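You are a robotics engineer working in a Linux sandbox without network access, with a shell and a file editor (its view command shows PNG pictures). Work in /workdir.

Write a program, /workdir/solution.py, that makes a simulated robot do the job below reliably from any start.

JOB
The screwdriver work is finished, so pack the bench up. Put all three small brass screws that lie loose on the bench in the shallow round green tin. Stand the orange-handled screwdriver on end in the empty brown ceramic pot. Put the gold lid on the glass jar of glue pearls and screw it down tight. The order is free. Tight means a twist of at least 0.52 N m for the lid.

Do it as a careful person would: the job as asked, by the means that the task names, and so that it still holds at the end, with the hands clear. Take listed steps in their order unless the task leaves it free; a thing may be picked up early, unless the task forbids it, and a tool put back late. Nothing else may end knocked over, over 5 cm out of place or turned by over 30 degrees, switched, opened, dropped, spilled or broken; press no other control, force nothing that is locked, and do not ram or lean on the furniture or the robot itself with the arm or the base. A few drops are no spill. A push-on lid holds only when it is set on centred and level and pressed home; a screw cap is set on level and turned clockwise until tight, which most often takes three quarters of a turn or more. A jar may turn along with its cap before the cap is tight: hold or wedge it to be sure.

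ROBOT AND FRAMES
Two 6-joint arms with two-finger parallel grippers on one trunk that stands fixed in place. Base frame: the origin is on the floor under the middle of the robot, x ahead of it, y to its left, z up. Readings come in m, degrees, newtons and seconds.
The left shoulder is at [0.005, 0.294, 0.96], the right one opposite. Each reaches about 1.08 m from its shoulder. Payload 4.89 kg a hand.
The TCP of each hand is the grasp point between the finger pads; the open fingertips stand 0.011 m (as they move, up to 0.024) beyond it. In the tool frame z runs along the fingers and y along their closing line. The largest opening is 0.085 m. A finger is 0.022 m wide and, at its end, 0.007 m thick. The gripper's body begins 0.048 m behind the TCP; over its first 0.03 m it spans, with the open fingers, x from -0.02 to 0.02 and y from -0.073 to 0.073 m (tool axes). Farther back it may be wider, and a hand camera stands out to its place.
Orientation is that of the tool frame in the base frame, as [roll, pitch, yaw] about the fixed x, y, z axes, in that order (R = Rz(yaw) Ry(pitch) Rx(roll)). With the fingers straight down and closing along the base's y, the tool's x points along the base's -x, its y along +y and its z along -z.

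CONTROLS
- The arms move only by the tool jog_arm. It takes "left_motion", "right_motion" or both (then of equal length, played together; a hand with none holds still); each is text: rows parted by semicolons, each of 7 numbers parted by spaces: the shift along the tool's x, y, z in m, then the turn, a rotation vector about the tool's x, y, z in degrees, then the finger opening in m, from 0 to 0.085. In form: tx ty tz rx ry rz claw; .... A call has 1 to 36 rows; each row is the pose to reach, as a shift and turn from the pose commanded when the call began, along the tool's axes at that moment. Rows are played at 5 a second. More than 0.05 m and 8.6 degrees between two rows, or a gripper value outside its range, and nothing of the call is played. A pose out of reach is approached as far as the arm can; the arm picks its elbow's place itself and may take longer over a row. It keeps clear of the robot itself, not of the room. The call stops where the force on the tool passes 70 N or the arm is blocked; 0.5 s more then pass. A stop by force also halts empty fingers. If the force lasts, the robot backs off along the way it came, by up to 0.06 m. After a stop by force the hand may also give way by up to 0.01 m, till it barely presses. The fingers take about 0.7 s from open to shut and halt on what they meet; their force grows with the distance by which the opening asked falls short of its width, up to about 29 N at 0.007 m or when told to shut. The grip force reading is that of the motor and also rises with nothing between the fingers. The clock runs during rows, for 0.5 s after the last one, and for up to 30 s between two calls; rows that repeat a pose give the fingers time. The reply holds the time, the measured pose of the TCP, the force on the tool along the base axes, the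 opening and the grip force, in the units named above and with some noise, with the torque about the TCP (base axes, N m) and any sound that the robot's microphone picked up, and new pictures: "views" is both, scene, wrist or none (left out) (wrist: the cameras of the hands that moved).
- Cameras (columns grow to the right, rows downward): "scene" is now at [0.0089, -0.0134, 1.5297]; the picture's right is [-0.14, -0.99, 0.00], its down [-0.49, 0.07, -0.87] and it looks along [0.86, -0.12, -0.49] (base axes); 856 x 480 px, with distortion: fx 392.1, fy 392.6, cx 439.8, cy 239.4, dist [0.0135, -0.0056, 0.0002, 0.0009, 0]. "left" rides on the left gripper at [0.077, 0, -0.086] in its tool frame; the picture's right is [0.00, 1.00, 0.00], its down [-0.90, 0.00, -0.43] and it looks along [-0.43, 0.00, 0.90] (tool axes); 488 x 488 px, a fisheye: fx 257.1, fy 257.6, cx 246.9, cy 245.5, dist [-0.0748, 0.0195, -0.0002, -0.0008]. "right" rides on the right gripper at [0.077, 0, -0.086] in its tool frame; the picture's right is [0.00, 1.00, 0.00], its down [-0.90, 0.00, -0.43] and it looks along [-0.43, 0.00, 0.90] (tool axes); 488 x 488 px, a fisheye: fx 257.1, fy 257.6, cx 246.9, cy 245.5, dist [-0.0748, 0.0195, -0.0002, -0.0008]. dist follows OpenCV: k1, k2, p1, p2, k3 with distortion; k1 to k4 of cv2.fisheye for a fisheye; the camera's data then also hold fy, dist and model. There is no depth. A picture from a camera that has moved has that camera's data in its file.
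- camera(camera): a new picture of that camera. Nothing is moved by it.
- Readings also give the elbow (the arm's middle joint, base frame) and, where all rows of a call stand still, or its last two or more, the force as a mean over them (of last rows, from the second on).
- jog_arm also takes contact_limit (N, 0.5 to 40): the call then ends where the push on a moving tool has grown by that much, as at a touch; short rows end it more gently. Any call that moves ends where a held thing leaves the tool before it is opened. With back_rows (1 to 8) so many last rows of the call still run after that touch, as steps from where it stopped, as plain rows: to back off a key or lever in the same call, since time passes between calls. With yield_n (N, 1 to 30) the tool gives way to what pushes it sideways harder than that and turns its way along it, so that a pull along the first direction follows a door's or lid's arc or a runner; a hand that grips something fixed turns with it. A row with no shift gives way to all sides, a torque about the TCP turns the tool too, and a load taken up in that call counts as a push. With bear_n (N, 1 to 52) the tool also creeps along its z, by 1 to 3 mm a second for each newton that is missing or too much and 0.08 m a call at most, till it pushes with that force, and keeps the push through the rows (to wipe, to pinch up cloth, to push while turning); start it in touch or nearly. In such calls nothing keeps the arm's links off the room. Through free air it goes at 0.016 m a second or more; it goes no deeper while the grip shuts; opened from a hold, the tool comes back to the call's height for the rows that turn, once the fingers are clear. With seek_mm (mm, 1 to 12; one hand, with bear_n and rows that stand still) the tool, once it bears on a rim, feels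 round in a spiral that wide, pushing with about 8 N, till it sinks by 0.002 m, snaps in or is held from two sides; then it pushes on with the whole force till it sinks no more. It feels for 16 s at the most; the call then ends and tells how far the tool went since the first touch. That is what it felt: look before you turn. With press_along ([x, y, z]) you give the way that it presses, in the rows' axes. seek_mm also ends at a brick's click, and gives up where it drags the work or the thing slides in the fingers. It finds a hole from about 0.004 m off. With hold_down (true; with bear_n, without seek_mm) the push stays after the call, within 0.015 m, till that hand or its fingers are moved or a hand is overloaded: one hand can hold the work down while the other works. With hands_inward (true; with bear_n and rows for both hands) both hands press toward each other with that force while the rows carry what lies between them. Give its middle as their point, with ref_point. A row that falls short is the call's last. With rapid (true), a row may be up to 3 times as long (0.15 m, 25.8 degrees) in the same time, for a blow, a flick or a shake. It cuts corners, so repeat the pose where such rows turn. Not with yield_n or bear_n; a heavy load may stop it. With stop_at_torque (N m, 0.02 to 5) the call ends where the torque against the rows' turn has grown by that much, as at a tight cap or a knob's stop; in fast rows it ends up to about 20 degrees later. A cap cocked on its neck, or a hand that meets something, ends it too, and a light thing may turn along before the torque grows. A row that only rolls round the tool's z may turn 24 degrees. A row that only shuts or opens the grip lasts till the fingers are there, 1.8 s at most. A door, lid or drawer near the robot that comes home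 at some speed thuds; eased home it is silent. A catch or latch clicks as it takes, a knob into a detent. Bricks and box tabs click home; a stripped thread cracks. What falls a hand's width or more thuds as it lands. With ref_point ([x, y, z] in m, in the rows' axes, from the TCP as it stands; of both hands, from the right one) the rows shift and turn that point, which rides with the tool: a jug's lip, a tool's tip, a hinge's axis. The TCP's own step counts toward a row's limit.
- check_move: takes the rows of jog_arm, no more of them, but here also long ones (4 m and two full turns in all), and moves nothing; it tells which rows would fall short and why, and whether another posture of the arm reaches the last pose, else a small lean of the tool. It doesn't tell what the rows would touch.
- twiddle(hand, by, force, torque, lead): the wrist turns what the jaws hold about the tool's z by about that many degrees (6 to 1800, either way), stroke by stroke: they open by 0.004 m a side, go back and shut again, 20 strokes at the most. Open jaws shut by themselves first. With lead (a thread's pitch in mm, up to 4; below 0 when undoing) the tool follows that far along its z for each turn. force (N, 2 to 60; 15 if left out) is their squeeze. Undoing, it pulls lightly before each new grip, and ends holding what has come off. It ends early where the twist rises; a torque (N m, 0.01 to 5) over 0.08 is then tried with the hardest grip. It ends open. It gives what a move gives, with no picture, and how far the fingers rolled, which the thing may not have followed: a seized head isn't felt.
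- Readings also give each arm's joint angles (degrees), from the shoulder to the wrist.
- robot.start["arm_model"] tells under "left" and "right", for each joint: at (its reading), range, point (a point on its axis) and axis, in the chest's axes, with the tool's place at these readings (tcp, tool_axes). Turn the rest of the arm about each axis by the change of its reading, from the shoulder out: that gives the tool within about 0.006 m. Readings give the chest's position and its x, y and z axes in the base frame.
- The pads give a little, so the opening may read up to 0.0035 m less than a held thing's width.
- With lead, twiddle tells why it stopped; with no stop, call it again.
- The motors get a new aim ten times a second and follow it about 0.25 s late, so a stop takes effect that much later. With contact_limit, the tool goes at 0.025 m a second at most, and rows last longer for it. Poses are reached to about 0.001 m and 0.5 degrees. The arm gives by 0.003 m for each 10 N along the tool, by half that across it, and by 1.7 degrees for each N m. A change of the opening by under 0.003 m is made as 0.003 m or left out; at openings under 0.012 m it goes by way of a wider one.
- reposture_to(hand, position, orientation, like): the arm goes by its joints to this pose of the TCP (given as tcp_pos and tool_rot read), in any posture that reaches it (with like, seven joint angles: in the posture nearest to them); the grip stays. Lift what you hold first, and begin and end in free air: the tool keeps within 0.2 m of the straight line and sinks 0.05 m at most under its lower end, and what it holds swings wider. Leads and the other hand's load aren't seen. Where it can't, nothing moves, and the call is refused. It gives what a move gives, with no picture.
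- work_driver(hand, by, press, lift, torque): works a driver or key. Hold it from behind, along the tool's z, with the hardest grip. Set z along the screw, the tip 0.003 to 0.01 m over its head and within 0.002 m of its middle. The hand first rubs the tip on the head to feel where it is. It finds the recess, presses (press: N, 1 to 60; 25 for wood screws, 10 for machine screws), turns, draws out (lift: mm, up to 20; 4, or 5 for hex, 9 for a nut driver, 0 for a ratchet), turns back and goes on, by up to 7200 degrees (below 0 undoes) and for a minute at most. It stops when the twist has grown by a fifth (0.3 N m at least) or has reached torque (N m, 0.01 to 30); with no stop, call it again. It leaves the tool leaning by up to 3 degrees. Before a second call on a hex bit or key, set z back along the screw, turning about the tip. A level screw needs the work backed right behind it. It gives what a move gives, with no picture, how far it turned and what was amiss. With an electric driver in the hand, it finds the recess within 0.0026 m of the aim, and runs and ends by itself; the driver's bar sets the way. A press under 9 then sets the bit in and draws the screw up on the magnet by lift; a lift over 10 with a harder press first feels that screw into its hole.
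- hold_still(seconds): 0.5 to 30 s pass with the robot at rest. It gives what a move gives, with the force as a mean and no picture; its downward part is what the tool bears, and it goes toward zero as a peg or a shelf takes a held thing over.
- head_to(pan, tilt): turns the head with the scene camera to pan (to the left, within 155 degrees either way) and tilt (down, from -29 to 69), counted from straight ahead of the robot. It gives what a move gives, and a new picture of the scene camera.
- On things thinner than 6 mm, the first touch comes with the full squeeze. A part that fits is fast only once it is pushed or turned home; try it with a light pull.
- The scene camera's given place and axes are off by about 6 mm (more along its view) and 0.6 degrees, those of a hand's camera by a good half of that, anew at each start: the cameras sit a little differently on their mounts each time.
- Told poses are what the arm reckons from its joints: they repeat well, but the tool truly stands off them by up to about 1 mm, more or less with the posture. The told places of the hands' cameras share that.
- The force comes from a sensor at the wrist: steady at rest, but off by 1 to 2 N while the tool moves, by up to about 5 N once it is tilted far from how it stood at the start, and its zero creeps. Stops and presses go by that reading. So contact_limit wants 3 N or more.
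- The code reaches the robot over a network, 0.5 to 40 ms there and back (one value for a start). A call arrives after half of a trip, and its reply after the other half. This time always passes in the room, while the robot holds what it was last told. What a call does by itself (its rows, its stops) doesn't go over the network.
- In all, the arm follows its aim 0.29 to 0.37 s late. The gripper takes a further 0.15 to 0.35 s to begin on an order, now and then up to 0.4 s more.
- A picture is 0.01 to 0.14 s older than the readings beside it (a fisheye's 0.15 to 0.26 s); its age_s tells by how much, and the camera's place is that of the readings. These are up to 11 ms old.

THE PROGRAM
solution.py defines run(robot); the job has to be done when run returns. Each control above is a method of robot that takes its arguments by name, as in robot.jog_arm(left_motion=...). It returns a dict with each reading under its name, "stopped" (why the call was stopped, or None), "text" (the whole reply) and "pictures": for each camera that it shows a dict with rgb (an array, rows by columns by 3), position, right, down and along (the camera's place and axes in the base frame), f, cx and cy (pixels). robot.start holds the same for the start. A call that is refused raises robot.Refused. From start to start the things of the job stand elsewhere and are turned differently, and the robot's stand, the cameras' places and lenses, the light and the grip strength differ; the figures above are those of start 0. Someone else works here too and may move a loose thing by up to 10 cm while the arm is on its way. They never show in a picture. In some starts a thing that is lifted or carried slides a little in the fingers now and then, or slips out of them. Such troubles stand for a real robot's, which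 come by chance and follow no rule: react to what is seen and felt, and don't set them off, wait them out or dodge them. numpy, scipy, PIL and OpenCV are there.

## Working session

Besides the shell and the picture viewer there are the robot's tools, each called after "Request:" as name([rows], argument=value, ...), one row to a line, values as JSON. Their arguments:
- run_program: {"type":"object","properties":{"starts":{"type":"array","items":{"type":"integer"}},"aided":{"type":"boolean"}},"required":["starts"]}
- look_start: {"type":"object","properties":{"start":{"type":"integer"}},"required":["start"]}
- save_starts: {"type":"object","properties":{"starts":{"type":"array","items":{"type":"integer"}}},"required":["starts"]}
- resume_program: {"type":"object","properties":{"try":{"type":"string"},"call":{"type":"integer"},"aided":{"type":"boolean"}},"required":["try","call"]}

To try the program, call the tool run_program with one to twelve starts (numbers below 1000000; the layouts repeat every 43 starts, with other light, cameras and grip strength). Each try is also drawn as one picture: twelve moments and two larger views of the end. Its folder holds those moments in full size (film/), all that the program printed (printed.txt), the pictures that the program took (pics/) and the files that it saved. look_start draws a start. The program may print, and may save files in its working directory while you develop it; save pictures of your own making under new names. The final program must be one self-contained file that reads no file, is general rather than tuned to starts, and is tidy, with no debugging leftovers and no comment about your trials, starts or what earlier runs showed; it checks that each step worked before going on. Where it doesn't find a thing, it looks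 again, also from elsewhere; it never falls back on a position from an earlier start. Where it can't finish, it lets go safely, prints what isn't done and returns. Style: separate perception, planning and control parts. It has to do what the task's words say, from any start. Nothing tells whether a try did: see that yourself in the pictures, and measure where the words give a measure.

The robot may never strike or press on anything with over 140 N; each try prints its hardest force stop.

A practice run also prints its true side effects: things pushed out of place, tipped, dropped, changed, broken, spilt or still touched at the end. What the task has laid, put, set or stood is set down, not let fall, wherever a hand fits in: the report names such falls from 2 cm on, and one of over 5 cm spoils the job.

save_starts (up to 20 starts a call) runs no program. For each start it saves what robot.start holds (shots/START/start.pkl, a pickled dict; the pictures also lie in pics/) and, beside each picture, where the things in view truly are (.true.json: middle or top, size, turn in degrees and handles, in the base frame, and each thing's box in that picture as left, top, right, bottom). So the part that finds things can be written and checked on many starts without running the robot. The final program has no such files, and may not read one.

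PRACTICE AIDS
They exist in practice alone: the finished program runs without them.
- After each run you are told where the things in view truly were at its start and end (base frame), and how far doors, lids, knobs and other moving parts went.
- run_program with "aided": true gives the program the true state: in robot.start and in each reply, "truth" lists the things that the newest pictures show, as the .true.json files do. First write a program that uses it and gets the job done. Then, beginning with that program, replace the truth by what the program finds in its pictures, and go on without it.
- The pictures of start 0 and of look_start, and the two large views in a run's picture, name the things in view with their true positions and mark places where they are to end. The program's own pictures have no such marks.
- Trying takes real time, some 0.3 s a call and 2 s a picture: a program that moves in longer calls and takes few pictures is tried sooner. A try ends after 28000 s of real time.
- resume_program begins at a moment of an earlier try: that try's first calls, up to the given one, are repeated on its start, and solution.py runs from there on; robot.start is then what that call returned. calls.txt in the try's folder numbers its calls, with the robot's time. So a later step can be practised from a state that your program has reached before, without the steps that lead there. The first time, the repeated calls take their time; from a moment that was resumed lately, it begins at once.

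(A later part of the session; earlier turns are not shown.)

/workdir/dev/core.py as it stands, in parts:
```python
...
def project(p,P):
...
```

View /workdir/dev/v.png

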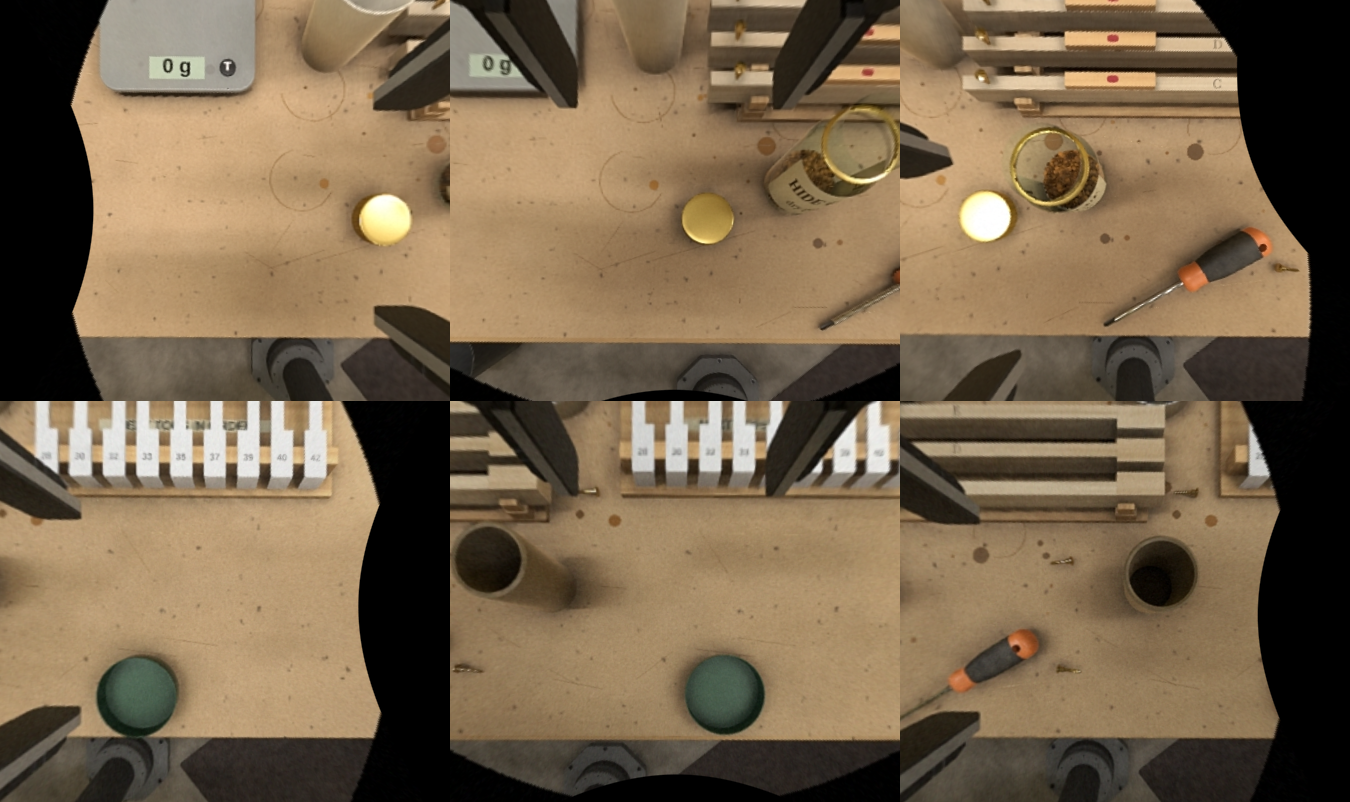

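Request:
run_program(starts=[0,1,4,5,7,8,10,11,12,14,15,16], aided=true)

```text
start 0: the program ran to its end; ended at 44 s after 19 calls; force stops 0; side effects: none; picture: runs/011_start0/film.png
truly, at the start (base frame, m): spare capstan middle [0.835, -0.237, 0.94], turned 62.0 degrees; green tin middle [0.701, -0.42, 0.945], turned 171.0 degrees; spare capstan middle [0.661, -0.144, 0.94], turned 124.0 degrees; spare capstan middle [0.71, 0.0, 0.94], turned 156.0 degrees; cross screwdriver middle [0.612, 0.047, 0.95], turned -102.0 degrees; brush jar middle [0.76, 0.089, 0.977], turned 14.0 degrees; jar of glue pearls middle [0.784, 0.188, 0.989], turned -172.0 degrees; green tape strip middle [0.628, -0.897, 0.99], turned -90.0 degrees
truly, at the end (base frame, m): spare capstan middle [0.835, -0.237, 0.94], turned 62.0 degrees; green tin middle [0.701, -0.42, 0.945], turned 171.0 degrees; spare capstan middle [0.661, -0.144, 0.94], turned 124.0 degrees; spare capstan middle [0.71, 0.0, 0.94], turned 156.0 degrees; cross screwdriver middle [0.612, 0.047, 0.95], turned -102.0 degrees; brush jar middle [0.76, 0.089, 0.977], turned 14.0 degrees; jar of glue pearls middle [0.784, 0.188, 0.989], turned -172.0 degrees; green tape strip middle [0.628, -0.897, 0.99], turned -90.0 degrees
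truly, parts that move: kitchen scale tare button slides from 0 (shut) to 2 (open) mm: -0 at the start, -0 to -0 on the way, -0 at the end; glue pot switch turns from -14 (shut) to 14 (open) degrees: -14 at the start, -14 to -14 on the way, -14 at the end
edge 0.5740000000000001
left 0.38 0.0 10.0
left 0.22 0.0 13.6
left 0.04 0.0 17.6
right -0.54 0.0 25.9
right -0.38 0.0 29.2
right -0.21 0.0 32.8
right -0.04 0.0 39.2

start 1: the program ran to its end; ended at 46 s after 19 calls; force stops 0; side effects: none; picture: runs/011_start1/film.png
truly, at the start (base frame, m): spare capstan middle [0.835, -0.272, 0.94], turned -132.0 degrees; green tin middle [0.685, -0.308, 0.945], turned 87.0 degrees; spare capstan middle [0.8, -0.399, 0.94], turned -2.0 degrees; spare capstan middle [0.838, 0.038, 0.94], turned -18.0 degrees; cross screwdriver middle [0.713, 0.07, 0.95], turned -71.0 degrees; brush jar middle [0.823, -0.142, 0.977], turned -25.0 degrees; jar of glue pearls middle [0.828, 0.153, 0.989], turned 88.0 degrees
truly, at the end (base frame, m): spare capstan middle [0.835, -0.272, 0.94], turned -132.0 degrees; green tin middle [0.685, -0.308, 0.945], turned 87.0 degrees; spare capstan middle [0.8, -0.399, 0.94], turned -2.0 degrees; spare capstan middle [0.838, 0.038, 0.94], turned -18.0 degrees; cross screwdriver middle [0.713, 0.07, 0.95], turned -71.0 degrees; brush jar middle [0.823, -0.142, 0.977], turned -25.0 degrees; jar of glue pearls middle [0.828, 0.153, 0.989], turned 88.0 degrees
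truly, parts that move: kitchen scale tare button slides from 0 (shut) to 2 (open) mm: -0 at the start, -0 to -0 on the way, -0 at the end; glue pot switch turns from -14 (shut) to 14 (open) degrees: -14 at the start, -14 to -14 on the way, -14 at the end; jacket thermometer needle turns from 0 (shut) to 270 (open) degrees: 0 at the start, 0 to 0 on the way, 0 at the end
edge 0.6260000000000001
left 0.38 0.0 12.1
left 0.22 0.0 15.3
left 0.04 0.0 19.2
right -0.54 0.0 27.9
right -0.38 0.0 31.2
right -0.21 0.0 34.7
right -0.04 0.0 41.0

start 4: the program ran to its end; ended at 50 s after 19 calls; force stops 0; side effects: none; picture: runs/011_start4/film.png
truly, at the start (base frame, m): green tin middle [0.855, -0.369, 0.945], turned -36.0 degrees; spare capstan middle [0.7, -0.094, 0.94], turned 156.0 degrees; cross screwdriver middle [0.76, 0.01, 0.95], turned -90.0 degrees; brush jar middle [0.857, -0.023, 0.977], turned 156.0 degrees; jar of glue pearls middle [0.838, 0.078, 0.989], turned 5.0 degrees
truly, at the end (base frame, m): green tin middle [0.855, -0.369, 0.945], turned -36.0 degrees; spare capstan middle [0.7, -0.094, 0.94], turned 156.0 degrees; spare capstan middle [0.897, -0.092, 0.94], turned 126.0 degrees; cross screwdriver middle [0.76, 0.01, 0.95], turned -90.0 degrees; brush jar middle [0.857, -0.023, 0.977], turned 156.0 degrees; jar of glue pearls middle [0.838, 0.078, 0.989], turned 5.0 degrees
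truly, parts that move: glue pot switch turns from -14 (shut) to 14 (open) degrees: -14 at the start, -14 to -14 on the way, -14 at the end; kitchen scale tare button slides from 0 (shut) to 2 (open) mm: -0 at the start, -0 to -0 on the way, -0 at the end; jacket thermometer needle turns from 0 (shut) to 270 (open) degrees: 0 at the start, 0 to 0 on the way, 0 at the end
edge 0.6940000000000002
left 0.38 0.0 12.8
left 0.22 0.07 16.2
left 0.04 0.0 20.1
right -0.54 0.0 30.3
right -0.38 0.05 33.7
right -0.21 0.02 38.0
right -0.04 0.0 44.3

start 5: the program ran to its end; ended at 47 s after 19 calls; force stops 0; side effects: none; picture: runs/011_start5/film.png
truly, at the start (base frame, m): spare capstan middle [0.66, -0.267, 0.94], turned 178.0 degrees; green tin middle [0.771, -0.483, 0.945], turned 100.0 degrees; cross screwdriver middle [0.674, 0.063, 0.95], turned 68.0 degrees; brush jar middle [0.825, -0.094, 0.977], turned 23.0 degrees; jar of glue pearls middle [0.802, 0.029, 0.989], turned 53.0 degrees
truly, at the end (base frame, m): spare capstan middle [0.66, -0.267, 0.94], turned 178.0 degrees; green tin middle [0.771, -0.483, 0.945], turned 100.0 degrees; cross screwdriver middle [0.674, 0.063, 0.95], turned 68.0 degrees; brush jar middle [0.825, -0.094, 0.977], turned 23.0 degrees; jar of glue pearls middle [0.802, 0.029, 0.989], turned 53.0 degrees
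truly, parts that move: glue pot switch turns from -14 (shut) to 14 (open) degrees: -14 at the start, -14 to -14 on the way, -14 at the end; kitchen scale tare button slides from 0 (shut) to 2 (open) mm: -0 at the start, -0 to -0 on the way, -0 at the end; liner thermometer needle turns from 0 (shut) to 270 (open) degrees: 0 at the start, 0 to 0 on the way, 0 at the end; jacket thermometer needle turns from 0 (shut) to 270 (open) degrees: 0 at the start, 0 to 0 on the way, 0 at the end
edge 0.6120000000000001
left 0.38 0.0 12.2
left 0.22 0.0 15.8
left 0.04 0.0 19.7
right -0.54 0.0 28.5
right -0.38 0.0 32.0
right -0.21 0.0 35.6
right -0.04 0.0 42.0

start 7: the program ran to its end; ended at 48 s after 19 calls; force stops 0; side effects: none; picture: runs/011_start7/film.png
truly, at the start (base frame, m): green tin middle [0.898, -0.501, 0.945], turned -4.0 degrees; cross screwdriver middle [0.76, 0.01, 0.95], turned -90.0 degrees; brush jar middle [0.78, -0.236, 0.977], turned 82.0 degrees; jar of glue pearls middle [0.844, 0.055, 0.989], turned -6.0 degrees
truly, at the end (base frame, m): green tin middle [0.898, -0.501, 0.945], turned -4.0 degrees; spare capstan middle [0.808, -0.111, 0.94], turned 68.0 degrees; cross screwdriver middle [0.76, 0.01, 0.95], turned -90.0 degrees; brush jar middle [0.78, -0.236, 0.977], turned 82.0 degrees; jar of glue pearls middle [0.844, 0.055, 0.989], turned -6.0 degrees
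truly, parts that move: glue pot switch turns from -14 (shut) to 14 (open) degrees: -14 at the start, -14 to -14 on the way, -14 at the end; kitchen scale tare button slides from 0 (shut) to 2 (open) mm: -0 at the start, -0 to -0 on the way, -0 at the end; liner thermometer needle turns from 0 (shut) to 270 (open) degrees: 0 at the start, 0 to 0 on the way, 0 at the end; jacket thermometer needle turns from 0 (shut) to 270 (open) degrees: 0 at the start, 0 to 0 on the way, 0 at the end
edge 0.6880000000000002
left 0.38 0.0 12.5
left 0.22 0.06 15.9
left 0.04 0.0 19.7
right -0.54 0.0 29.1
right -0.38 0.04 32.6
right -0.21 0.01 36.0
right -0.04 0.0 42.2

start 8: the program ran to its end; ended at 47 s after 19 calls; force stops 0; side effects: none; picture: runs/011_start8/film.png
truly, at the start (base frame, m): green tin middle [0.744, -0.464, 0.945], turned 100.0 degrees; spare capstan middle [0.652, -0.11, 0.94], turned -109.0 degrees; cross screwdriver middle [0.661, 0.135, 0.95], turned -79.0 degrees; brush jar middle [0.68, -0.199, 0.977], turned 137.0 degrees; jar of glue pearls middle [0.797, 0.116, 0.989], turned -98.0 degrees; lid middle [0.77, 0.25, 0.942], turned -90.0 degrees
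truly, at the end (base frame, m): spare capstan middle [0.834, -0.08, 0.94], turned -31.0 degrees; green tin middle [0.744, -0.464, 0.945], turned 100.0 degrees; spare capstan middle [0.799, 0.024, 0.94], turned 4.0 degrees; spare capstan middle [0.652, -0.11, 0.94], turned -109.0 degrees; cross screwdriver middle [0.661, 0.135, 0.95], turned -79.0 degrees; brush jar middle [0.68, -0.199, 0.977], turned 137.0 degrees; jar of glue pearls middle [0.797, 0.116, 0.989], turned -98.0 degrees
truly, parts that move: kitchen scale tare button slides from 0 (shut) to 2 (open) mm: -0 at the start, -0 to -0 on the way, -0 at the end; glue pot switch turns from -14 (shut) to 14 (open) degrees: -14 at the start, -14 to -14 on the way, -14 at the end; jacket thermometer needle turns from 0 (shut) to 270 (open) degrees: 0 at the start, 0 to 0 on the way, 0 at the end
edge 0.6440000000000001
left 0.38 0.0 11.9
left 0.22 0.02 15.5
left 0.04 0.0 19.5
right -0.54 0.0 28.4
right -0.38 0.0 31.8
right -0.21 0.0 35.3
right -0.04 0.0 41.7

start 10: the program ran to its end; ended at 46 s after 19 calls; force stops 0; side effects: none; picture: runs/011_start10/film.png
truly, at the start (base frame, m): spare capstan middle [0.677, -0.257, 0.94], turned 170.0 degrees; green tin middle [0.764, -0.442, 0.945], turned -167.0 degrees; spare capstan middle [0.723, -0.224, 0.94], turned 1.0 degrees; cross screwdriver middle [0.656, -0.049, 0.95], turned 81.0 degrees; brush jar middle [0.822, -0.163, 0.977], turned 82.0 degrees; jar of glue pearls middle [0.763, 0.333, 0.989], turned -165.0 degrees; lid middle [0.77, 0.25, 0.942], turned -90.0 degrees
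truly, at the end (base frame, m): green tin middle [0.764, -0.442, 0.945], turned -167.0 degrees; spare capstan middle [0.841, -0.08, 0.94], turned 114.0 degrees; cross screwdriver middle [0.656, -0.049, 0.95], turned 81.0 degrees; brush jar middle [0.822, -0.163, 0.977], turned 82.0 degrees; jar of glue pearls middle [0.763, 0.333, 0.989], turned -165.0 degrees
truly, parts that move: glue pot switch turns from -14 (shut) to 14 (open) degrees: -14 at the start, -14 to -14 on the way, -14 at the end; kitchen scale tare button slides from 0 (shut) to 2 (open) mm: -0 at the start, -0 to -0 on the way, -0 at the end; jacket thermometer needle turns from 0 (shut) to 270 (open) degrees: 0 at the start, 0 to 0 on the way, 0 at the end
edge 0.6240000000000001
left 0.38 0.0 12.1
left 0.22 0.0 15.6
left 0.04 0.0 19.4
right -0.54 0.0 27.9
right -0.38 0.0 31.2
right -0.21 0.0 34.4
right -0.04 0.0 40.7

start 11: the program ran to its end; ended at 46 s after 19 calls; force stops 0; side effects: none; picture: runs/011_start11/film.png
truly, at the start (base frame, m): green tin middle [0.792, -0.357, 0.945], turned 99.0 degrees; cross screwdriver middle [0.669, 0.018, 0.95], turned 108.0 degrees; brush jar middle [0.784, 0.079, 0.977], turned 12.0 degrees; jar of glue pearls middle [0.779, 0.173, 0.989], turned -3.0 degrees
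truly, at the end (base frame, m): spare capstan middle [0.753, -0.106, 0.94], turned -114.0 degrees; green tin middle [0.792, -0.357, 0.945], turned 99.0 degrees; spare capstan middle [0.744, -0.039, 0.94], turned 127.0 degrees; spare capstan middle [0.843, -0.094, 0.94], turned 13.0 degrees; cross screwdriver middle [0.669, 0.018, 0.95], turned 108.0 degrees; brush jar middle [0.784, 0.079, 0.977], turned 12.0 degrees; jar of glue pearls middle [0.779, 0.173, 0.989], turned -3.0 degrees
truly, parts that move: glue pot switch turns from -14 (shut) to 14 (open) degrees: -14 at the start, -14 to -14 on the way, -14 at the end; kitchen scale tare button slides from 0 (shut) to 2 (open) mm: -0 at the start, -0 to -0 on the way, -0 at the end; jacket thermometer needle turns from 0 (shut) to 270 (open) degrees: 0 at the start, 0 to 0 on the way, 0 at the end
edge 0.6280000000000001
left 0.38 0.0 11.9
left 0.22 0.0 15.2
left 0.04 0.0 19.2
right -0.54 0.0 27.8
right -0.38 0.0 31.3
right -0.21 0.0 34.6
right -0.04 0.0 41.0

start 12: the program ran to its end; ended at 45 s after 19 calls; force stops 0; side effects: none; picture: runs/011_start12/film.png
truly, at the start (base frame, m): green tin middle [0.742, -0.395, 0.945], turned -61.0 degrees; cross screwdriver middle [0.608, 0.093, 0.95], turned 78.0 degrees; brush jar middle [0.731, 0.057, 0.977], turned -12.0 degrees; jar of glue pearls middle [0.714, 0.149, 0.989], turned -83.0 degrees
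truly, at the end (base frame, m): spare capstan middle [0.794, -0.035, 0.94], turned -63.0 degrees; green tin middle [0.742, -0.395, 0.945], turned -61.0 degrees; spare capstan middle [0.753, -0.051, 0.94], turned 43.0 degrees; spare capstan middle [0.801, 0.015, 0.94], turned -148.0 degrees; cross screwdriver middle [0.608, 0.093, 0.95], turned 78.0 degrees; brush jar middle [0.731, 0.057, 0.977], turned -12.0 degrees; jar of glue pearls middle [0.714, 0.149, 0.989], turned -83.0 degrees
truly, parts that move: glue pot switch turns from -14 (shut) to 14 (open) degrees: -14 at the start, -14 to -14 on the way, -14 at the end; kitchen scale tare button slides from 0 (shut) to 2 (open) mm: -0 at the start, -0 to -0 on the way, -0 at the end; jacket thermometer needle turns from 0 (shut) to 270 (open) degrees: 0 at the start, 0 to 0 on the way, 0 at the end
edge 0.5740000000000001
left 0.38 0.0 12.2
left 0.22 0.0 15.6
left 0.04 0.0 19.4
right -0.54 0.0 27.6
right -0.38 0.0 31.0
right -0.21 0.0 34.2
right -0.04 0.0 40.4

start 14: the program ran to its end; ended at 48 s after 19 calls; force stops 0; side effects: none; picture: runs/011_start14/film.png
truly, at the start (base frame, m): green tin middle [0.754, -0.39, 0.945], turned 70.0 degrees; cross screwdriver middle [0.791, -0.086, 0.95], turned -8.0 degrees; brush jar middle [0.772, -0.252, 0.977], turned -92.0 degrees; jar of glue pearls middle [0.738, 0.067, 0.989], turned -137.0 degrees
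truly, at the end (base frame, m): spare capstan middle [0.787, -0.155, 0.94], turned -174.0 degrees; green tin middle [0.754, -0.39, 0.945], turned 70.0 degrees; spare capstan middle [0.783, -0.017, 0.94], turned 149.0 degrees; cross screwdriver middle [0.791, -0.086, 0.95], turned -8.0 degrees; brush jar middle [0.772, -0.252, 0.977], turned -92.0 degrees; jar of glue pearls middle [0.738, 0.067, 0.989], turned -137.0 degrees
truly, parts that move: glue pot switch turns from -14 (shut) to 14 (open) degrees: -14 at the start, -14 to -14 on the way, -14 at the end; kitchen scale tare button slides from 0 (shut) to 2 (open) mm: -0 at the start, -0 to -0 on the way, -0 at the end; jacket thermometer needle turns from 0 (shut) to 270 (open) degrees: 0 at the start, 0 to 0 on the way, 0 at the end
edge 0.6860000000000002
left 0.38 0.0 12.8
left 0.22 0.06 16.3
left 0.04 0.0 20.2
right -0.54 0.0 29.6
right -0.38 0.04 33.1
right -0.21 0.01 36.6
right -0.04 0.0 42.9

start 15: the program ran to its end; ended at 44 s after 19 calls; force stops 0; side effects: none; picture: runs/011_start15/film.png
truly, at the start (base frame, m): green tin middle [0.771, -0.422, 0.945], turned 45.0 degrees; spare capstan middle [0.65, -0.374, 0.94], turned 119.0 degrees; spare capstan middle [0.603, 0.084, 0.94], turned -153.0 degrees; cross screwdriver middle [0.667, 0.043, 0.95], turned 97.0 degrees; brush jar middle [0.754, -0.042, 0.977], turned 82.0 degrees; jar of glue pearls middle [0.774, 0.124, 0.989], turned 81.0 degrees
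truly, at the end (base frame, m): green tin middle [0.771, -0.422, 0.945], turned 45.0 degrees; spare capstan middle [0.65, -0.374, 0.94], turned 119.0 degrees; spare capstan middle [0.603, 0.084, 0.94], turned -153.0 degrees; cross screwdriver middle [0.667, 0.043, 0.95], turned 97.0 degrees; brush jar middle [0.754, -0.042, 0.977], turned 82.0 degrees; jar of glue pearls middle [0.774, 0.124, 0.989], turned 81.0 degrees
truly, parts that move: kitchen scale tare button slides from 0 (shut) to 2 (open) mm: -0 at the start, -0 to -0 on the way, -0 at the end; glue pot switch turns from -14 (shut) to 14 (open) degrees: -14 at the start, -14 to -14 on the way, -14 at the end; jacket thermometer needle turns from 0 (shut) to 270 (open) degrees: 0 at the start, 0 to 0 on the way, 0 at the end
edge 0.6000000000000001
left 0.38 0.0 11.3
left 0.22 0.0 14.7
left 0.04 0.0 18.6
right -0.54 0.0 26.8
right -0.38 0.0 30.2
right -0.21 0.0 33.4
right -0.04 0.0 39.6

start 16: the program ran to its end; ended at 46 s after 19 calls; force stops 0; side effects: none; picture: runs/011_start16/film.png
truly, at the start (base frame, m): green tin middle [0.828, -0.293, 0.945], turned -7.0 degrees; spare capstan middle [0.655, -0.341, 0.94], turned 31.0 degrees; spare capstan middle [0.652, 0.147, 0.94], turned 78.0 degrees; cross screwdriver middle [0.71, 0.11, 0.95], turned -90.0 degrees; brush jar middle [0.786, 0.097, 0.977], turned -68.0 degrees; jar of glue pearls middle [0.79, 0.192, 0.989], turned 90.0 degrees
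truly, at the end (base frame, m): spare capstan middle [0.838, 0.01, 0.94], turned 12.0 degrees; green tin middle [0.828, -0.293, 0.945], turned -7.0 degrees; spare capstan middle [0.655, -0.341, 0.94], turned 31.0 degrees; spare capstan middle [0.652, 0.147, 0.94], turned 78.0 degrees; cross screwdriver middle [0.71, 0.11, 0.95], turned -90.0 degrees; brush jar middle [0.786, 0.097, 0.977], turned -68.0 degrees; jar of glue pearls middle [0.79, 0.192, 0.989], turned 90.0 degrees
truly, parts that move: kitchen scale tare button slides from 0 (shut) to 2 (open) mm: -0 at the start, -0 to -0 on the way, -0 at the end; glue pot switch turns from -14 (shut) to 14 (open) degrees: -14 at the start, -14 to -14 on the way, -14 at the end; jacket thermometer needle turns from 0 (shut) to 270 (open) degrees: 0 at the start, 0 to 0 on the way, 0 at the end
edge 0.6320000000000001
left 0.38 0.0 12.1
left 0.22 0.01 15.5
left 0.04 0.0 19.4
right -0.54 0.0 27.9
right -0.38 0.0 31.3
right -0.21 0.0 34.6
right -0.04 0.0 40.9
```

Request:
run_program(starts=[17,18,20,21,22,23,25,27,28,29], aided=true)

```text
start 17: the program ran to its end; ended at 47 s after 19 calls; force stops 0; side effects: none; picture: runs/012_start17/film.png
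truly, at the start (base frame, m): green tin middle [0.859, -0.402, 0.945], turned -64.0 degrees; cross screwdriver middle [0.737, 0.003, 0.95], turned -67.0 degrees; brush jar middle [0.867, 0.005, 0.977], turned 126.0 degrees; jar of glue pearls middle [0.726, 0.336, 0.989], turned 37.0 degrees
truly, at the end (base frame, m): green tin middle [0.859, -0.402, 0.945], turned -64.0 degrees; spare capstan middle [0.888, 0.078, 0.94], turned 174.0 degrees; cross screwdriver middle [0.737, 0.003, 0.95], turned -67.0 degrees; brush jar middle [0.867, 0.005, 0.977], turned 126.0 degrees; jar of glue pearls middle [0.726, 0.336, 0.989], turned 37.0 degrees
truly, parts that move: glue pot switch turns from -14 (shut) to 14 (open) degrees: -14 at the start, -14 to -14 on the way, -14 at the end; kitchen scale tare button slides from 0 (shut) to 2 (open) mm: -0 at the start, -0 to -0 on the way, -0 at the end; jacket thermometer needle turns from 0 (shut) to 270 (open) degrees: 0 at the start, 0 to 0 on the way, 0 at the end
edge 0.6820000000000002
left 0.38 0.0 12.1
left 0.22 0.06 15.4
left 0.04 0.0 19.3
right -0.54 0.0 28.4
right -0.38 0.04 31.9
right -0.21 0.01 35.3
right -0.04 0.0 41.6

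start 18: the program ran to its end; ended at 48 s after 19 calls; force stops 0; side effects: none; picture: runs/012_start18/film.png
truly, at the start (base frame, m): green tin middle [0.872, -0.534, 0.945], turned 76.0 degrees; spare capstan middle [0.853, -0.452, 0.94], turned -126.0 degrees; cross screwdriver middle [0.699, 0.036, 0.95], turned -94.0 degrees; brush jar middle [0.889, -0.24, 0.977], turned 6.0 degrees; jar of glue pearls middle [0.858, 0.017, 0.989], turned 111.0 degrees
truly, at the end (base frame, m): green tin middle [0.872, -0.534, 0.945], turned 76.0 degrees; cross screwdriver middle [0.699, 0.036, 0.95], turned -94.0 degrees; brush jar middle [0.889, -0.24, 0.977], turned 6.0 degrees; jar of glue pearls middle [0.858, 0.017, 0.989], turned 111.0 degrees
truly, parts that move: glue pot switch turns from -14 (shut) to 14 (open) degrees: -14 at the start, -14 to -14 on the way, -14 at the end; kitchen scale tare button slides from 0 (shut) to 2 (open) mm: -0 at the start, -0 to -0 on the way, -0 at the end; liner thermometer needle turns from 0 (shut) to 270 (open) degrees: 0 at the start, 0 to 0 on the way, 0 at the end; jacket thermometer needle turns from 0 (shut) to 270 (open) degrees: 0 at the start, 0 to 0 on the way, 0 at the end
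edge 0.6740000000000002
left 0.38 0.0 12.8
left 0.22 0.05 16.3
left 0.04 0.0 20.2
right -0.54 0.0 29.3
right -0.38 0.03 32.6
right -0.21 0.0 36.1
right -0.04 0.0 42.5

start 20: the program ran to its end; ended at 46 s after 19 calls; force stops 0; side effects: none; picture: runs/012_start20/film.png
truly, at the start (base frame, m): green tin middle [0.756, -0.123, 0.945], turned 103.0 degrees; spare capstan middle [0.597, 0.013, 0.94], turned 111.0 degrees; cross screwdriver middle [0.667, 0.154, 0.95], turned -104.0 degrees; brush jar middle [0.718, -0.001, 0.977], turned 168.0 degrees; jar of glue pearls middle [0.774, 0.185, 0.989], turned -5.0 degrees
truly, at the end (base frame, m): green tin middle [0.756, -0.123, 0.945], turned 103.0 degrees; spare capstan middle [0.647, -0.051, 0.94], turned -151.0 degrees; spare capstan middle [0.597, 0.013, 0.94], turned 111.0 degrees; cross screwdriver middle [0.667, 0.154, 0.95], turned -104.0 degrees; brush jar middle [0.718, -0.001, 0.977], turned 168.0 degrees; jar of glue pearls middle [0.774, 0.185, 0.989], turned -5.0 degrees; green tape strip middle [0.627, -0.897, 0.99], turned -90.0 degrees
truly, parts that move: glue pot switch turns from -14 (shut) to 14 (open) degrees: -14 at the start, -14 to -14 on the way, -14 at the end; kitchen scale tare button slides from 0 (shut) to 2 (open) mm: -0 at the start, -0 to -0 on the way, -0 at the end
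edge 0.5880000000000001
left 0.38 0.0 12.1
left 0.22 0.0 15.5
left 0.04 0.0 19.4
right -0.54 0.0 27.6
right -0.38 0.0 31.2
right -0.21 0.0 34.7
right -0.04 0.0 41.0

start 21: the program ran to its end; ended at 48 s after 19 calls; force stops 0; side effects: none; picture: runs/012_start21/film.png
truly, at the start (base frame, m): green tin middle [0.808, -0.366, 0.945], turned 152.0 degrees; spare capstan middle [0.657, -0.155, 0.94], turned -176.0 degrees; spare capstan middle [0.786, -0.196, 0.94], turned 80.0 degrees; cross screwdriver middle [0.73, 0.01, 0.95], turned 87.0 degrees; brush jar middle [0.828, -0.115, 0.977], turned -140.0 degrees; jar of glue pearls middle [0.812, 0.104, 0.989], turned -22.0 degrees; lid middle [0.77, 0.25, 0.942], turned -90.0 degrees
truly, at the end (base frame, m): green tin middle [0.808, -0.366, 0.945], turned 152.0 degrees; spare capstan middle [0.657, -0.155, 0.94], turned -176.0 degrees; spare capstan middle [0.786, -0.196, 0.94], turned 80.0 degrees; cross screwdriver middle [0.73, 0.01, 0.95], turned 87.0 degrees; brush jar middle [0.828, -0.115, 0.977], turned -140.0 degrees; jar of glue pearls middle [0.812, 0.104, 0.989], turned -22.0 degrees
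truly, parts that move: kitchen scale tare button slides from 0 (shut) to 2 (open) mm: -0 at the start, -0 to -0 on the way, -0 at the end; glue pot switch turns from -14 (shut) to 14 (open) degrees: -14 at the start, -14 to -14 on the way, -14 at the end; jacket thermometer needle turns from 0 (shut) to 270 (open) degrees: 0 at the start, 0 to 0 on the way, 0 at the end
edge 0.6280000000000001
left 0.38 0.0 12.6
left 0.22 0.01 16.1
left 0.04 0.0 20.9
right -0.54 0.0 29.5
right -0.38 0.0 32.8
right -0.21 0.0 36.1
right -0.04 0.0 42.4

start 22: the program ran to its end; ended at 46 s after 19 calls; force stops 0; side effects: none; picture: runs/012_start22/film.png
truly, at the start (base frame, m): green tin middle [0.777, -0.402, 0.945], turned -21.0 degrees; cross screwdriver middle [0.68, -0.097, 0.95], turned -122.0 degrees; brush jar middle [0.829, 0.113, 0.977], turned -70.0 degrees; jar of glue pearls middle [0.836, 0.346, 0.989], turned -30.0 degrees
truly, at the end (base frame, m): spare capstan middle [0.663, 0.041, 0.94], turned -155.0 degrees; green tin middle [0.777, -0.402, 0.945], turned -21.0 degrees; spare capstan middle [0.83, 0.039, 0.94], turned 13.0 degrees; cross screwdriver middle [0.68, -0.097, 0.95], turned -122.0 degrees; brush jar middle [0.829, 0.113, 0.977], turned -70.0 degrees; jar of glue pearls middle [0.836, 0.346, 0.989], turned -30.0 degrees
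truly, parts that move: glue pot switch turns from -14 (shut) to 14 (open) degrees: -14 at the start, -14 to -14 on the way, -14 at the end; kitchen scale tare button slides from 0 (shut) to 2 (open) mm: -0 at the start, -0 to -0 on the way, -0 at the end; jacket thermometer needle turns from 0 (shut) to 270 (open) degrees: 0 at the start, 0 to 0 on the way, 0 at the end
edge 0.6280000000000001
left 0.38 0.0 12.2
left 0.22 0.01 15.7
left 0.04 0.0 19.6
right -0.54 0.0 28.1
right -0.38 0.0 31.6
right -0.21 0.0 34.8
right -0.04 0.0 41.1

start 23: the program ran to its end; ended at 46 s after 19 calls; force stops 0; side effects: none; picture: runs/012_start23/film.png
truly, at the start (base frame, m): spare capstan middle [0.755, -0.345, 0.94], turned -147.0 degrees; green tin middle [0.802, -0.416, 0.945], turned 93.0 degrees; spare capstan middle [0.664, -0.218, 0.94], turned 157.0 degrees; cross screwdriver middle [0.617, 0.002, 0.95], turned 90.0 degrees; brush jar middle [0.78, 0.057, 0.977], turned 66.0 degrees; jar of glue pearls middle [0.63, 0.261, 0.989], turned 122.0 degrees; lid middle [0.72, 0.25, 0.942], turned -90.0 degrees
truly, at the end (base frame, m): green tin middle [0.802, -0.416, 0.945], turned 93.0 degrees; spare capstan middle [0.773, -0.153, 0.94], turned 116.0 degrees; cross screwdriver middle [0.617, 0.002, 0.95], turned 90.0 degrees; brush jar middle [0.78, 0.057, 0.977], turned 66.0 degrees; jar of glue pearls middle [0.63, 0.261, 0.989], turned 122.0 degrees
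truly, parts that move: kitchen scale tare button slides from 0 (shut) to 2 (open) mm: -0 at the start, -0 to -0 on the way, -0 at the end; glue pot switch turns from -14 (shut) to 14 (open) degrees: -14 at the start, -14 to -14 on the way, -14 at the end; jacket thermometer needle turns from 0 (shut) to 270 (open) degrees: 0 at the start, 0 to 0 on the way, 0 at the end
edge 0.5780000000000001
left 0.38 0.0 11.9
left 0.22 0.0 15.3
left 0.04 0.0 19.2
right -0.54 0.0 27.7
right -0.38 0.0 31.2
right -0.21 0.0 34.8
right -0.04 0.0 41.1

start 25: the program ran to its end; ended at 47 s after 19 calls; force stops 0; side effects: none; picture: runs/012_start25/film.png
truly, at the start (base frame, m): spare capstan middle [0.651, -0.148, 0.94], turned 78.0 degrees; green tin middle [0.802, -0.201, 0.945], turned 142.0 degrees; spare capstan middle [0.773, 0.036, 0.94], turned -170.0 degrees; spare capstan middle [0.649, -0.317, 0.94], turned -138.0 degrees; cross screwdriver middle [0.675, 0.041, 0.95], turned -68.0 degrees; brush jar middle [0.818, 0.124, 0.977], turned 161.0 degrees; jar of glue pearls middle [0.846, 0.337, 0.989], turned 73.0 degrees
truly, at the end (base frame, m): spare capstan middle [0.651, -0.148, 0.94], turned 78.0 degrees; green tin middle [0.802, -0.201, 0.945], turned 142.0 degrees; spare capstan middle [0.773, 0.036, 0.94], turned -170.0 degrees; spare capstan middle [0.649, -0.317, 0.94], turned -138.0 degrees; cross screwdriver middle [0.675, 0.041, 0.95], turned -68.0 degrees; brush jar middle [0.818, 0.124, 0.977], turned 161.0 degrees; jar of glue pearls middle [0.846, 0.337, 0.989], turned 73.0 degrees
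truly, parts that move: kitchen scale tare button slides from 0 (shut) to 2 (open) mm: -0 at the start, -0 to -0 on the way, -0 at the end; glue pot switch turns from -14 (shut) to 14 (open) degrees: -14 at the start, -14 to -14 on the way, -14 at the end; jacket thermometer needle turns from 0 (shut) to 270 (open) degrees: 0 at the start, 0 to 0 on the way, 0 at the end
edge 0.6260000000000001
left 0.38 0.0 12.3
left 0.22 0.0 15.8
left 0.04 0.0 19.7
right -0.54 0.0 28.2
right -0.38 0.0 31.7
right -0.21 0.0 35.2
right -0.04 0.0 41.5

start 27: the program ran to its end; ended at 48 s after 19 calls; force stops 0; side effects: none; picture: runs/012_start27/film.png
truly, at the start (base frame, m): spare capstan middle [0.765, -0.23, 0.94], turned 160.0 degrees; green tin middle [0.725, -0.33, 0.945], turned -56.0 degrees; spare capstan middle [0.896, -0.011, 0.94], turned -63.0 degrees; cross screwdriver middle [0.719, 0.132, 0.95], turned -70.0 degrees; brush jar middle [0.816, -0.107, 0.977], turned 80.0 degrees; jar of glue pearls middle [0.831, 0.096, 0.989], turned 179.0 degrees; lid middle [0.82, 0.25, 0.942], turned -90.0 degrees
truly, at the end (base frame, m): green tin middle [0.725, -0.33, 0.945], turned -56.0 degrees; spare capstan middle [0.9, -0.098, 0.94], turned -132.0 degrees; spare capstan middle [0.896, -0.011, 0.94], turned -63.0 degrees; cross screwdriver middle [0.719, 0.132, 0.95], turned -70.0 degrees; brush jar middle [0.816, -0.107, 0.977], turned 80.0 degrees; jar of glue pearls middle [0.831, 0.096, 0.989], turned 179.0 degrees
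truly, parts that move: glue pot switch turns from -14 (shut) to 14 (open) degrees: -14 at the start, -14 to -14 on the way, -14 at the end; kitchen scale tare button slides from 0 (shut) to 2 (open) mm: -0 at the start, -0 to -0 on the way, -0 at the end; jacket thermometer needle turns from 0 (shut) to 270 (open) degrees: 0 at the start, 0 to 0 on the way, 0 at the end
edge 0.6880000000000002
left 0.38 0.0 12.5
left 0.22 0.06 16.0
left 0.04 0.0 19.9
right -0.54 0.0 29.2
right -0.38 0.04 32.5
right -0.21 0.01 35.8
right -0.04 0.0 42.1

start 28: the program ran to its end; ended at 46 s after 19 calls; force stops 0; side effects: none; picture: runs/012_start28/film.png
truly, at the start (base frame, m): green tin middle [0.698, -0.319, 0.945], turned 150.0 degrees; spare capstan middle [0.804, -0.144, 0.94], turned -119.0 degrees; spare capstan middle [0.834, 0.066, 0.94], turned -75.0 degrees; cross screwdriver middle [0.653, 0.192, 0.95], turned -85.0 degrees; brush jar middle [0.656, -0.136, 0.977], turned -94.0 degrees; jar of glue pearls middle [0.691, -0.005, 0.989], turned 108.0 degrees
truly, at the end (base frame, m): spare capstan middle [1.03, -0.04, 0.94], turned 71.0 degrees; green tin middle [0.698, -0.319, 0.945], turned 150.0 degrees; spare capstan middle [0.804, -0.144, 0.94], turned -119.0 degrees; spare capstan middle [0.834, 0.066, 0.94], turned -75.0 degrees; cross screwdriver middle [0.653, 0.192, 0.95], turned -85.0 degrees; brush jar middle [0.656, -0.136, 0.977], turned -94.0 degrees; jar of glue pearls middle [0.691, -0.005, 0.989], turned 108.0 degrees
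truly, parts that move: kitchen scale tare button slides from 0 (shut) to 2 (open) mm: -0 at the start, -0 to -0 on the way, -0 at the end; glue pot switch turns from -14 (shut) to 14 (open) degrees: -14 at the start, -14 to -14 on the way, -14 at the end; liner thermometer needle turns from 0 (shut) to 270 (open) degrees: 0 at the start, 0 to 0 on the way, 0 at the end; jacket thermometer needle turns from 0 (shut) to 270 (open) degrees: 0 at the start, 0 to 0 on the way, 0 at the end
edge 0.6640000000000001
left 0.38 0.0 12.1
left 0.22 0.04 15.3
left 0.04 0.0 19.1
right -0.54 0.0 28.1
right -0.38 0.02 31.3
right -0.21 0.0 34.5
right -0.04 0.0 40.7

start 29: the program ran to its end; ended at 45 s after 19 calls; force stops 0; side effects: none; picture: runs/012_start29/film.png
truly, at the start (base frame, m): spare capstan middle [0.628, -0.302, 0.94], turned 15.0 degrees; green tin middle [0.765, -0.389, 0.945], turned -5.0 degrees; spare capstan middle [0.609, -0.221, 0.94], turned 44.0 degrees; spare capstan middle [0.647, -0.134, 0.94], turned -170.0 degrees; cross screwdriver middle [0.66, 0.06, 0.95], turned -90.0 degrees; brush jar middle [0.735, 0.022, 0.977], turned 32.0 degrees; jar of glue pearls middle [0.609, 0.229, 0.989], turned -83.0 degrees
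truly, at the end (base frame, m): spare capstan middle [0.628, -0.302, 0.94], turned 15.0 degrees; green tin middle [0.765, -0.389, 0.945], turned -5.0 degrees; spare capstan middle [0.609, -0.221, 0.94], turned 44.0 degrees; spare capstan middle [0.647, -0.134, 0.94], turned -170.0 degrees; cross screwdriver middle [0.66, 0.06, 0.95], turned -90.0 degrees; brush jar middle [0.735, 0.022, 0.977], turned 32.0 degrees; jar of glue pearls middle [0.609, 0.229, 0.989], turned -83.0 degrees; polishing rag middle [0.712, 0.745, 0.938], its own corners [[0.601, 0.832, 0.938], [0.628, 0.635, 0.941], [0.823, 0.661, 0.939], [0.8, 0.854, 0.938]], 100% lying open
truly, parts that move: kitchen scale tare button slides from 0 (shut) to 2 (open) mm: -0 at the start, -0 to -0 on the way, -0 at the end; glue pot switch turns from -14 (shut) to 14 (open) degrees: -14 at the start, -14 to -14 on the way, -14 at the end; jacket thermometer needle turns from 0 (shut) to 270 (open) degrees: 0 at the start, 0 to 0 on the way, 0 at the end
edge 0.5920000000000001
left 0.38 0.0 11.5
left 0.22 0.0 15.0
left 0.04 0.0 18.9
right -0.54 0.0 27.3
right -0.38 0.0 30.6
right -0.21 0.0 34.0
right -0.04 0.0 40.3
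```

```bash
cd /workdir/dev; mkdir -p data; python3 - <<'E'
import pickle,glob,re,json,numpy as np
from core import *
pts=[]
for d in sorted(glob.glob('../runs/01[012]_start*')):
    i=int(d.split('start')[1]); L=pickle.load(open(d+'/log.pkl','rb'))
    T={}
    for side,r,_ in L:
        for t in r['truth']: T[(t['name'],tuple(np.round(t['centre'],3)))]=t
    T=list(T.values()); lid=[t for t in T if t['name']=='lid'][0]['centre']
    off=np.array(lid[:2])-[0.77,0.25]
    sc=[t for t in T if 'capstan' in t['name']]
    pickle.dump(dict(views=[(s,r['pictures'][s],P) for s,r,P in L],truth=T,off=off),open(f'data/{i}.pkl','wb'))
    print(i,off.round(2),[(t['name'][:5],*(np.array(t['centre'][:2])-off).round(3).tolist(),t['yaw']) for t in sc])
    pts+=[(t['name'],np.array(t['centre'][:2])-off) for t in T]
D=pickle.load(open('data/28.pkl','rb'))
for t in D['truth']:
    if t['centre'][0]>0.85: print(t['name'],t['centre'],t['size'],t['foot_top_z'])
p=D['views'][0][1]; res=0.001
xs=np.arange(1.3,0.58,-res); ys=np.arange(0.62,-0.72,-res); X,Y=np.meshgrid(xs,ys,indexing='ij')
uv=project(p,np.stack([X,Y,X*0+.935],-1)).astype('f4'); im=cv2.remap(p['rgb'],uv[...,0],uv[...,1],cv2.INTER_CUBIC)
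col={'spare capstan':(255,0,0),'green tin':(0,255,0),'brush jar':(0,0,255),'jar of glue pearls':(255,255,0),'cross screwdriver':(255,0,255)}
for n,c in pts:
    if n in col: cv2.circle(im,(int((0.62-c[1])/res),int((1.3-c[0])/res)),4,col[n],-1)
cv2.imwrite('v.png',im[...,::-1])
E
```

```text
2 [ 0.05 -0.05] [('spare', 0.711, -0.094, 81.0), ('spare', 0.838, -0.085, -85.0), ('spare', 0.92, -0.231, -95.0)]
3 [0.05 0.  ] [('spare', 0.69, 0.029, 16.0), ('spare', 0.733, -0.305, -127.0), ('spare', 0.726, -0.378, 60.0)]
0 [-0.05  0.05] [('spare', 0.885, -0.287, 62.0), ('spare', 0.711, -0.194, 124.0), ('spare', 0.76, -0.05, 156.0)]
1 [0. 0.] [('spare', 0.835, -0.272, -132.0), ('spare', 0.8, -0.399, -2.0), ('spare', 0.838, 0.038, -18.0)]
10 [0. 0.] [('spare', 0.677, -0.257, 170.0), ('spare', 0.723, -0.224, 1.0), ('spare', 0.841, -0.08, 114.0)]
11 [0. 0.] [('spare', 0.753, -0.106, -114.0), ('spare', 0.744, -0.039, 127.0), ('spare', 0.843, -0.094, 13.0)]
12 [-0.05  0.  ] [('spare', 0.844, -0.035, -63.0), ('spare', 0.851, 0.015, -148.0), ('spare', 0.803, -0.051, 43.0)]
14 [ 0.05 -0.05] [('spare', 0.733, 0.033, 149.0), ('spare', 0.737, -0.105, -174.0), ('spare', 0.833, -0.166, 66.0)]
15 [-0.05  0.  ] [('spare', 0.7, -0.374, 119.0), ('spare', 0.653, 0.084, -153.0), ('spare', 0.906, -0.24, -79.0)]
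16 [0.   0.05] [('spare', 0.655, -0.391, 31.0), ('spare', 0.652, 0.097, 78.0), ('spare', 0.838, -0.04, 12.0)]
4 [ 0.05 -0.05] [('spare', 0.65, -0.044, 156.0), ('spare', 0.847, -0.042, 126.0), ('spare', 0.708, -0.318, -39.0)]
5 [ 0.   -0.05] [('spare', 0.66, -0.217, 178.0), ('spare', 0.753, -0.216, 177.0), ('spare', 0.944, -0.214, 74.0)]
7 [ 0.05 -0.05] [('spare', 0.758, -0.061, 68.0), ('spare', 0.729, -0.311, 177.0), ('spare', 0.755, -0.422, 63.0)]
8 [0. 0.] [('spare', 0.652, -0.11, -109.0), ('spare', 0.799, 0.024, 4.0), ('spare', 0.834, -0.08, -31.0)]
17 [0.05 0.  ] [('spare', 0.838, 0.078, 174.0), ('spare', 0.691, -0.232, 10.0), ('spare', 0.699, -0.344, 100.0)]
18 [ 0.05 -0.05] [('spare', 0.868, -0.312, -152.0), ('spare', 0.803, -0.402, -126.0), ('spare', 0.681, -0.178, -169.0)]
20 [-0.05  0.05] [('spare', 0.647, -0.037, 111.0), ('spare', 0.697, -0.101, -151.0), ('spare', 0.728, -0.317, 132.0)]
21 [0. 0.] [('spare', 0.657, -0.155, -176.0), ('spare', 0.786, -0.196, 80.0), ('spare', 0.901, -0.219, 3.0)]
22 [0. 0.] [('spare', 0.663, 0.041, -155.0), ('spare', 0.83, 0.039, 13.0), ('spare', 0.794, -0.281, -89.0)]
23 [-0.05  0.  ] [('spare', 0.805, -0.345, -147.0), ('spare', 0.823, -0.153, 116.0), ('spare', 0.714, -0.218, 157.0)]
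25 [0. 0.] [('spare', 0.651, -0.148, 78.0), ('spare', 0.649, -0.317, -138.0), ('spare', 0.773, 0.036, -170.0)]
27 [0.05 0.  ] [('spare', 0.846, -0.011, -63.0), ('spare', 0.715, -0.23, 160.0), ('spare', 0.85, -0.098, -132.0)]
28 [0. 0.] [('spare', 0.834, 0.066, -75.0), ('spare', 1.03, -0.04, 71.0), ('spare', 0.804, -0.144, -119.0)]
29 [-0.05  0.  ] [('spare', 0.678, -0.302, 15.0), ('spare', 0.659, -0.221, 44.0), ('spare', 0.697, -0.134, -170.0)]
mixing cup [0.97, 0.31, 0.978] [0.078, 0.076, 0.085] [0.935, 1.02]Traceback (most recent call last):
  File "<stdin>", line 17, in <module>
KeyError: 'size'
```

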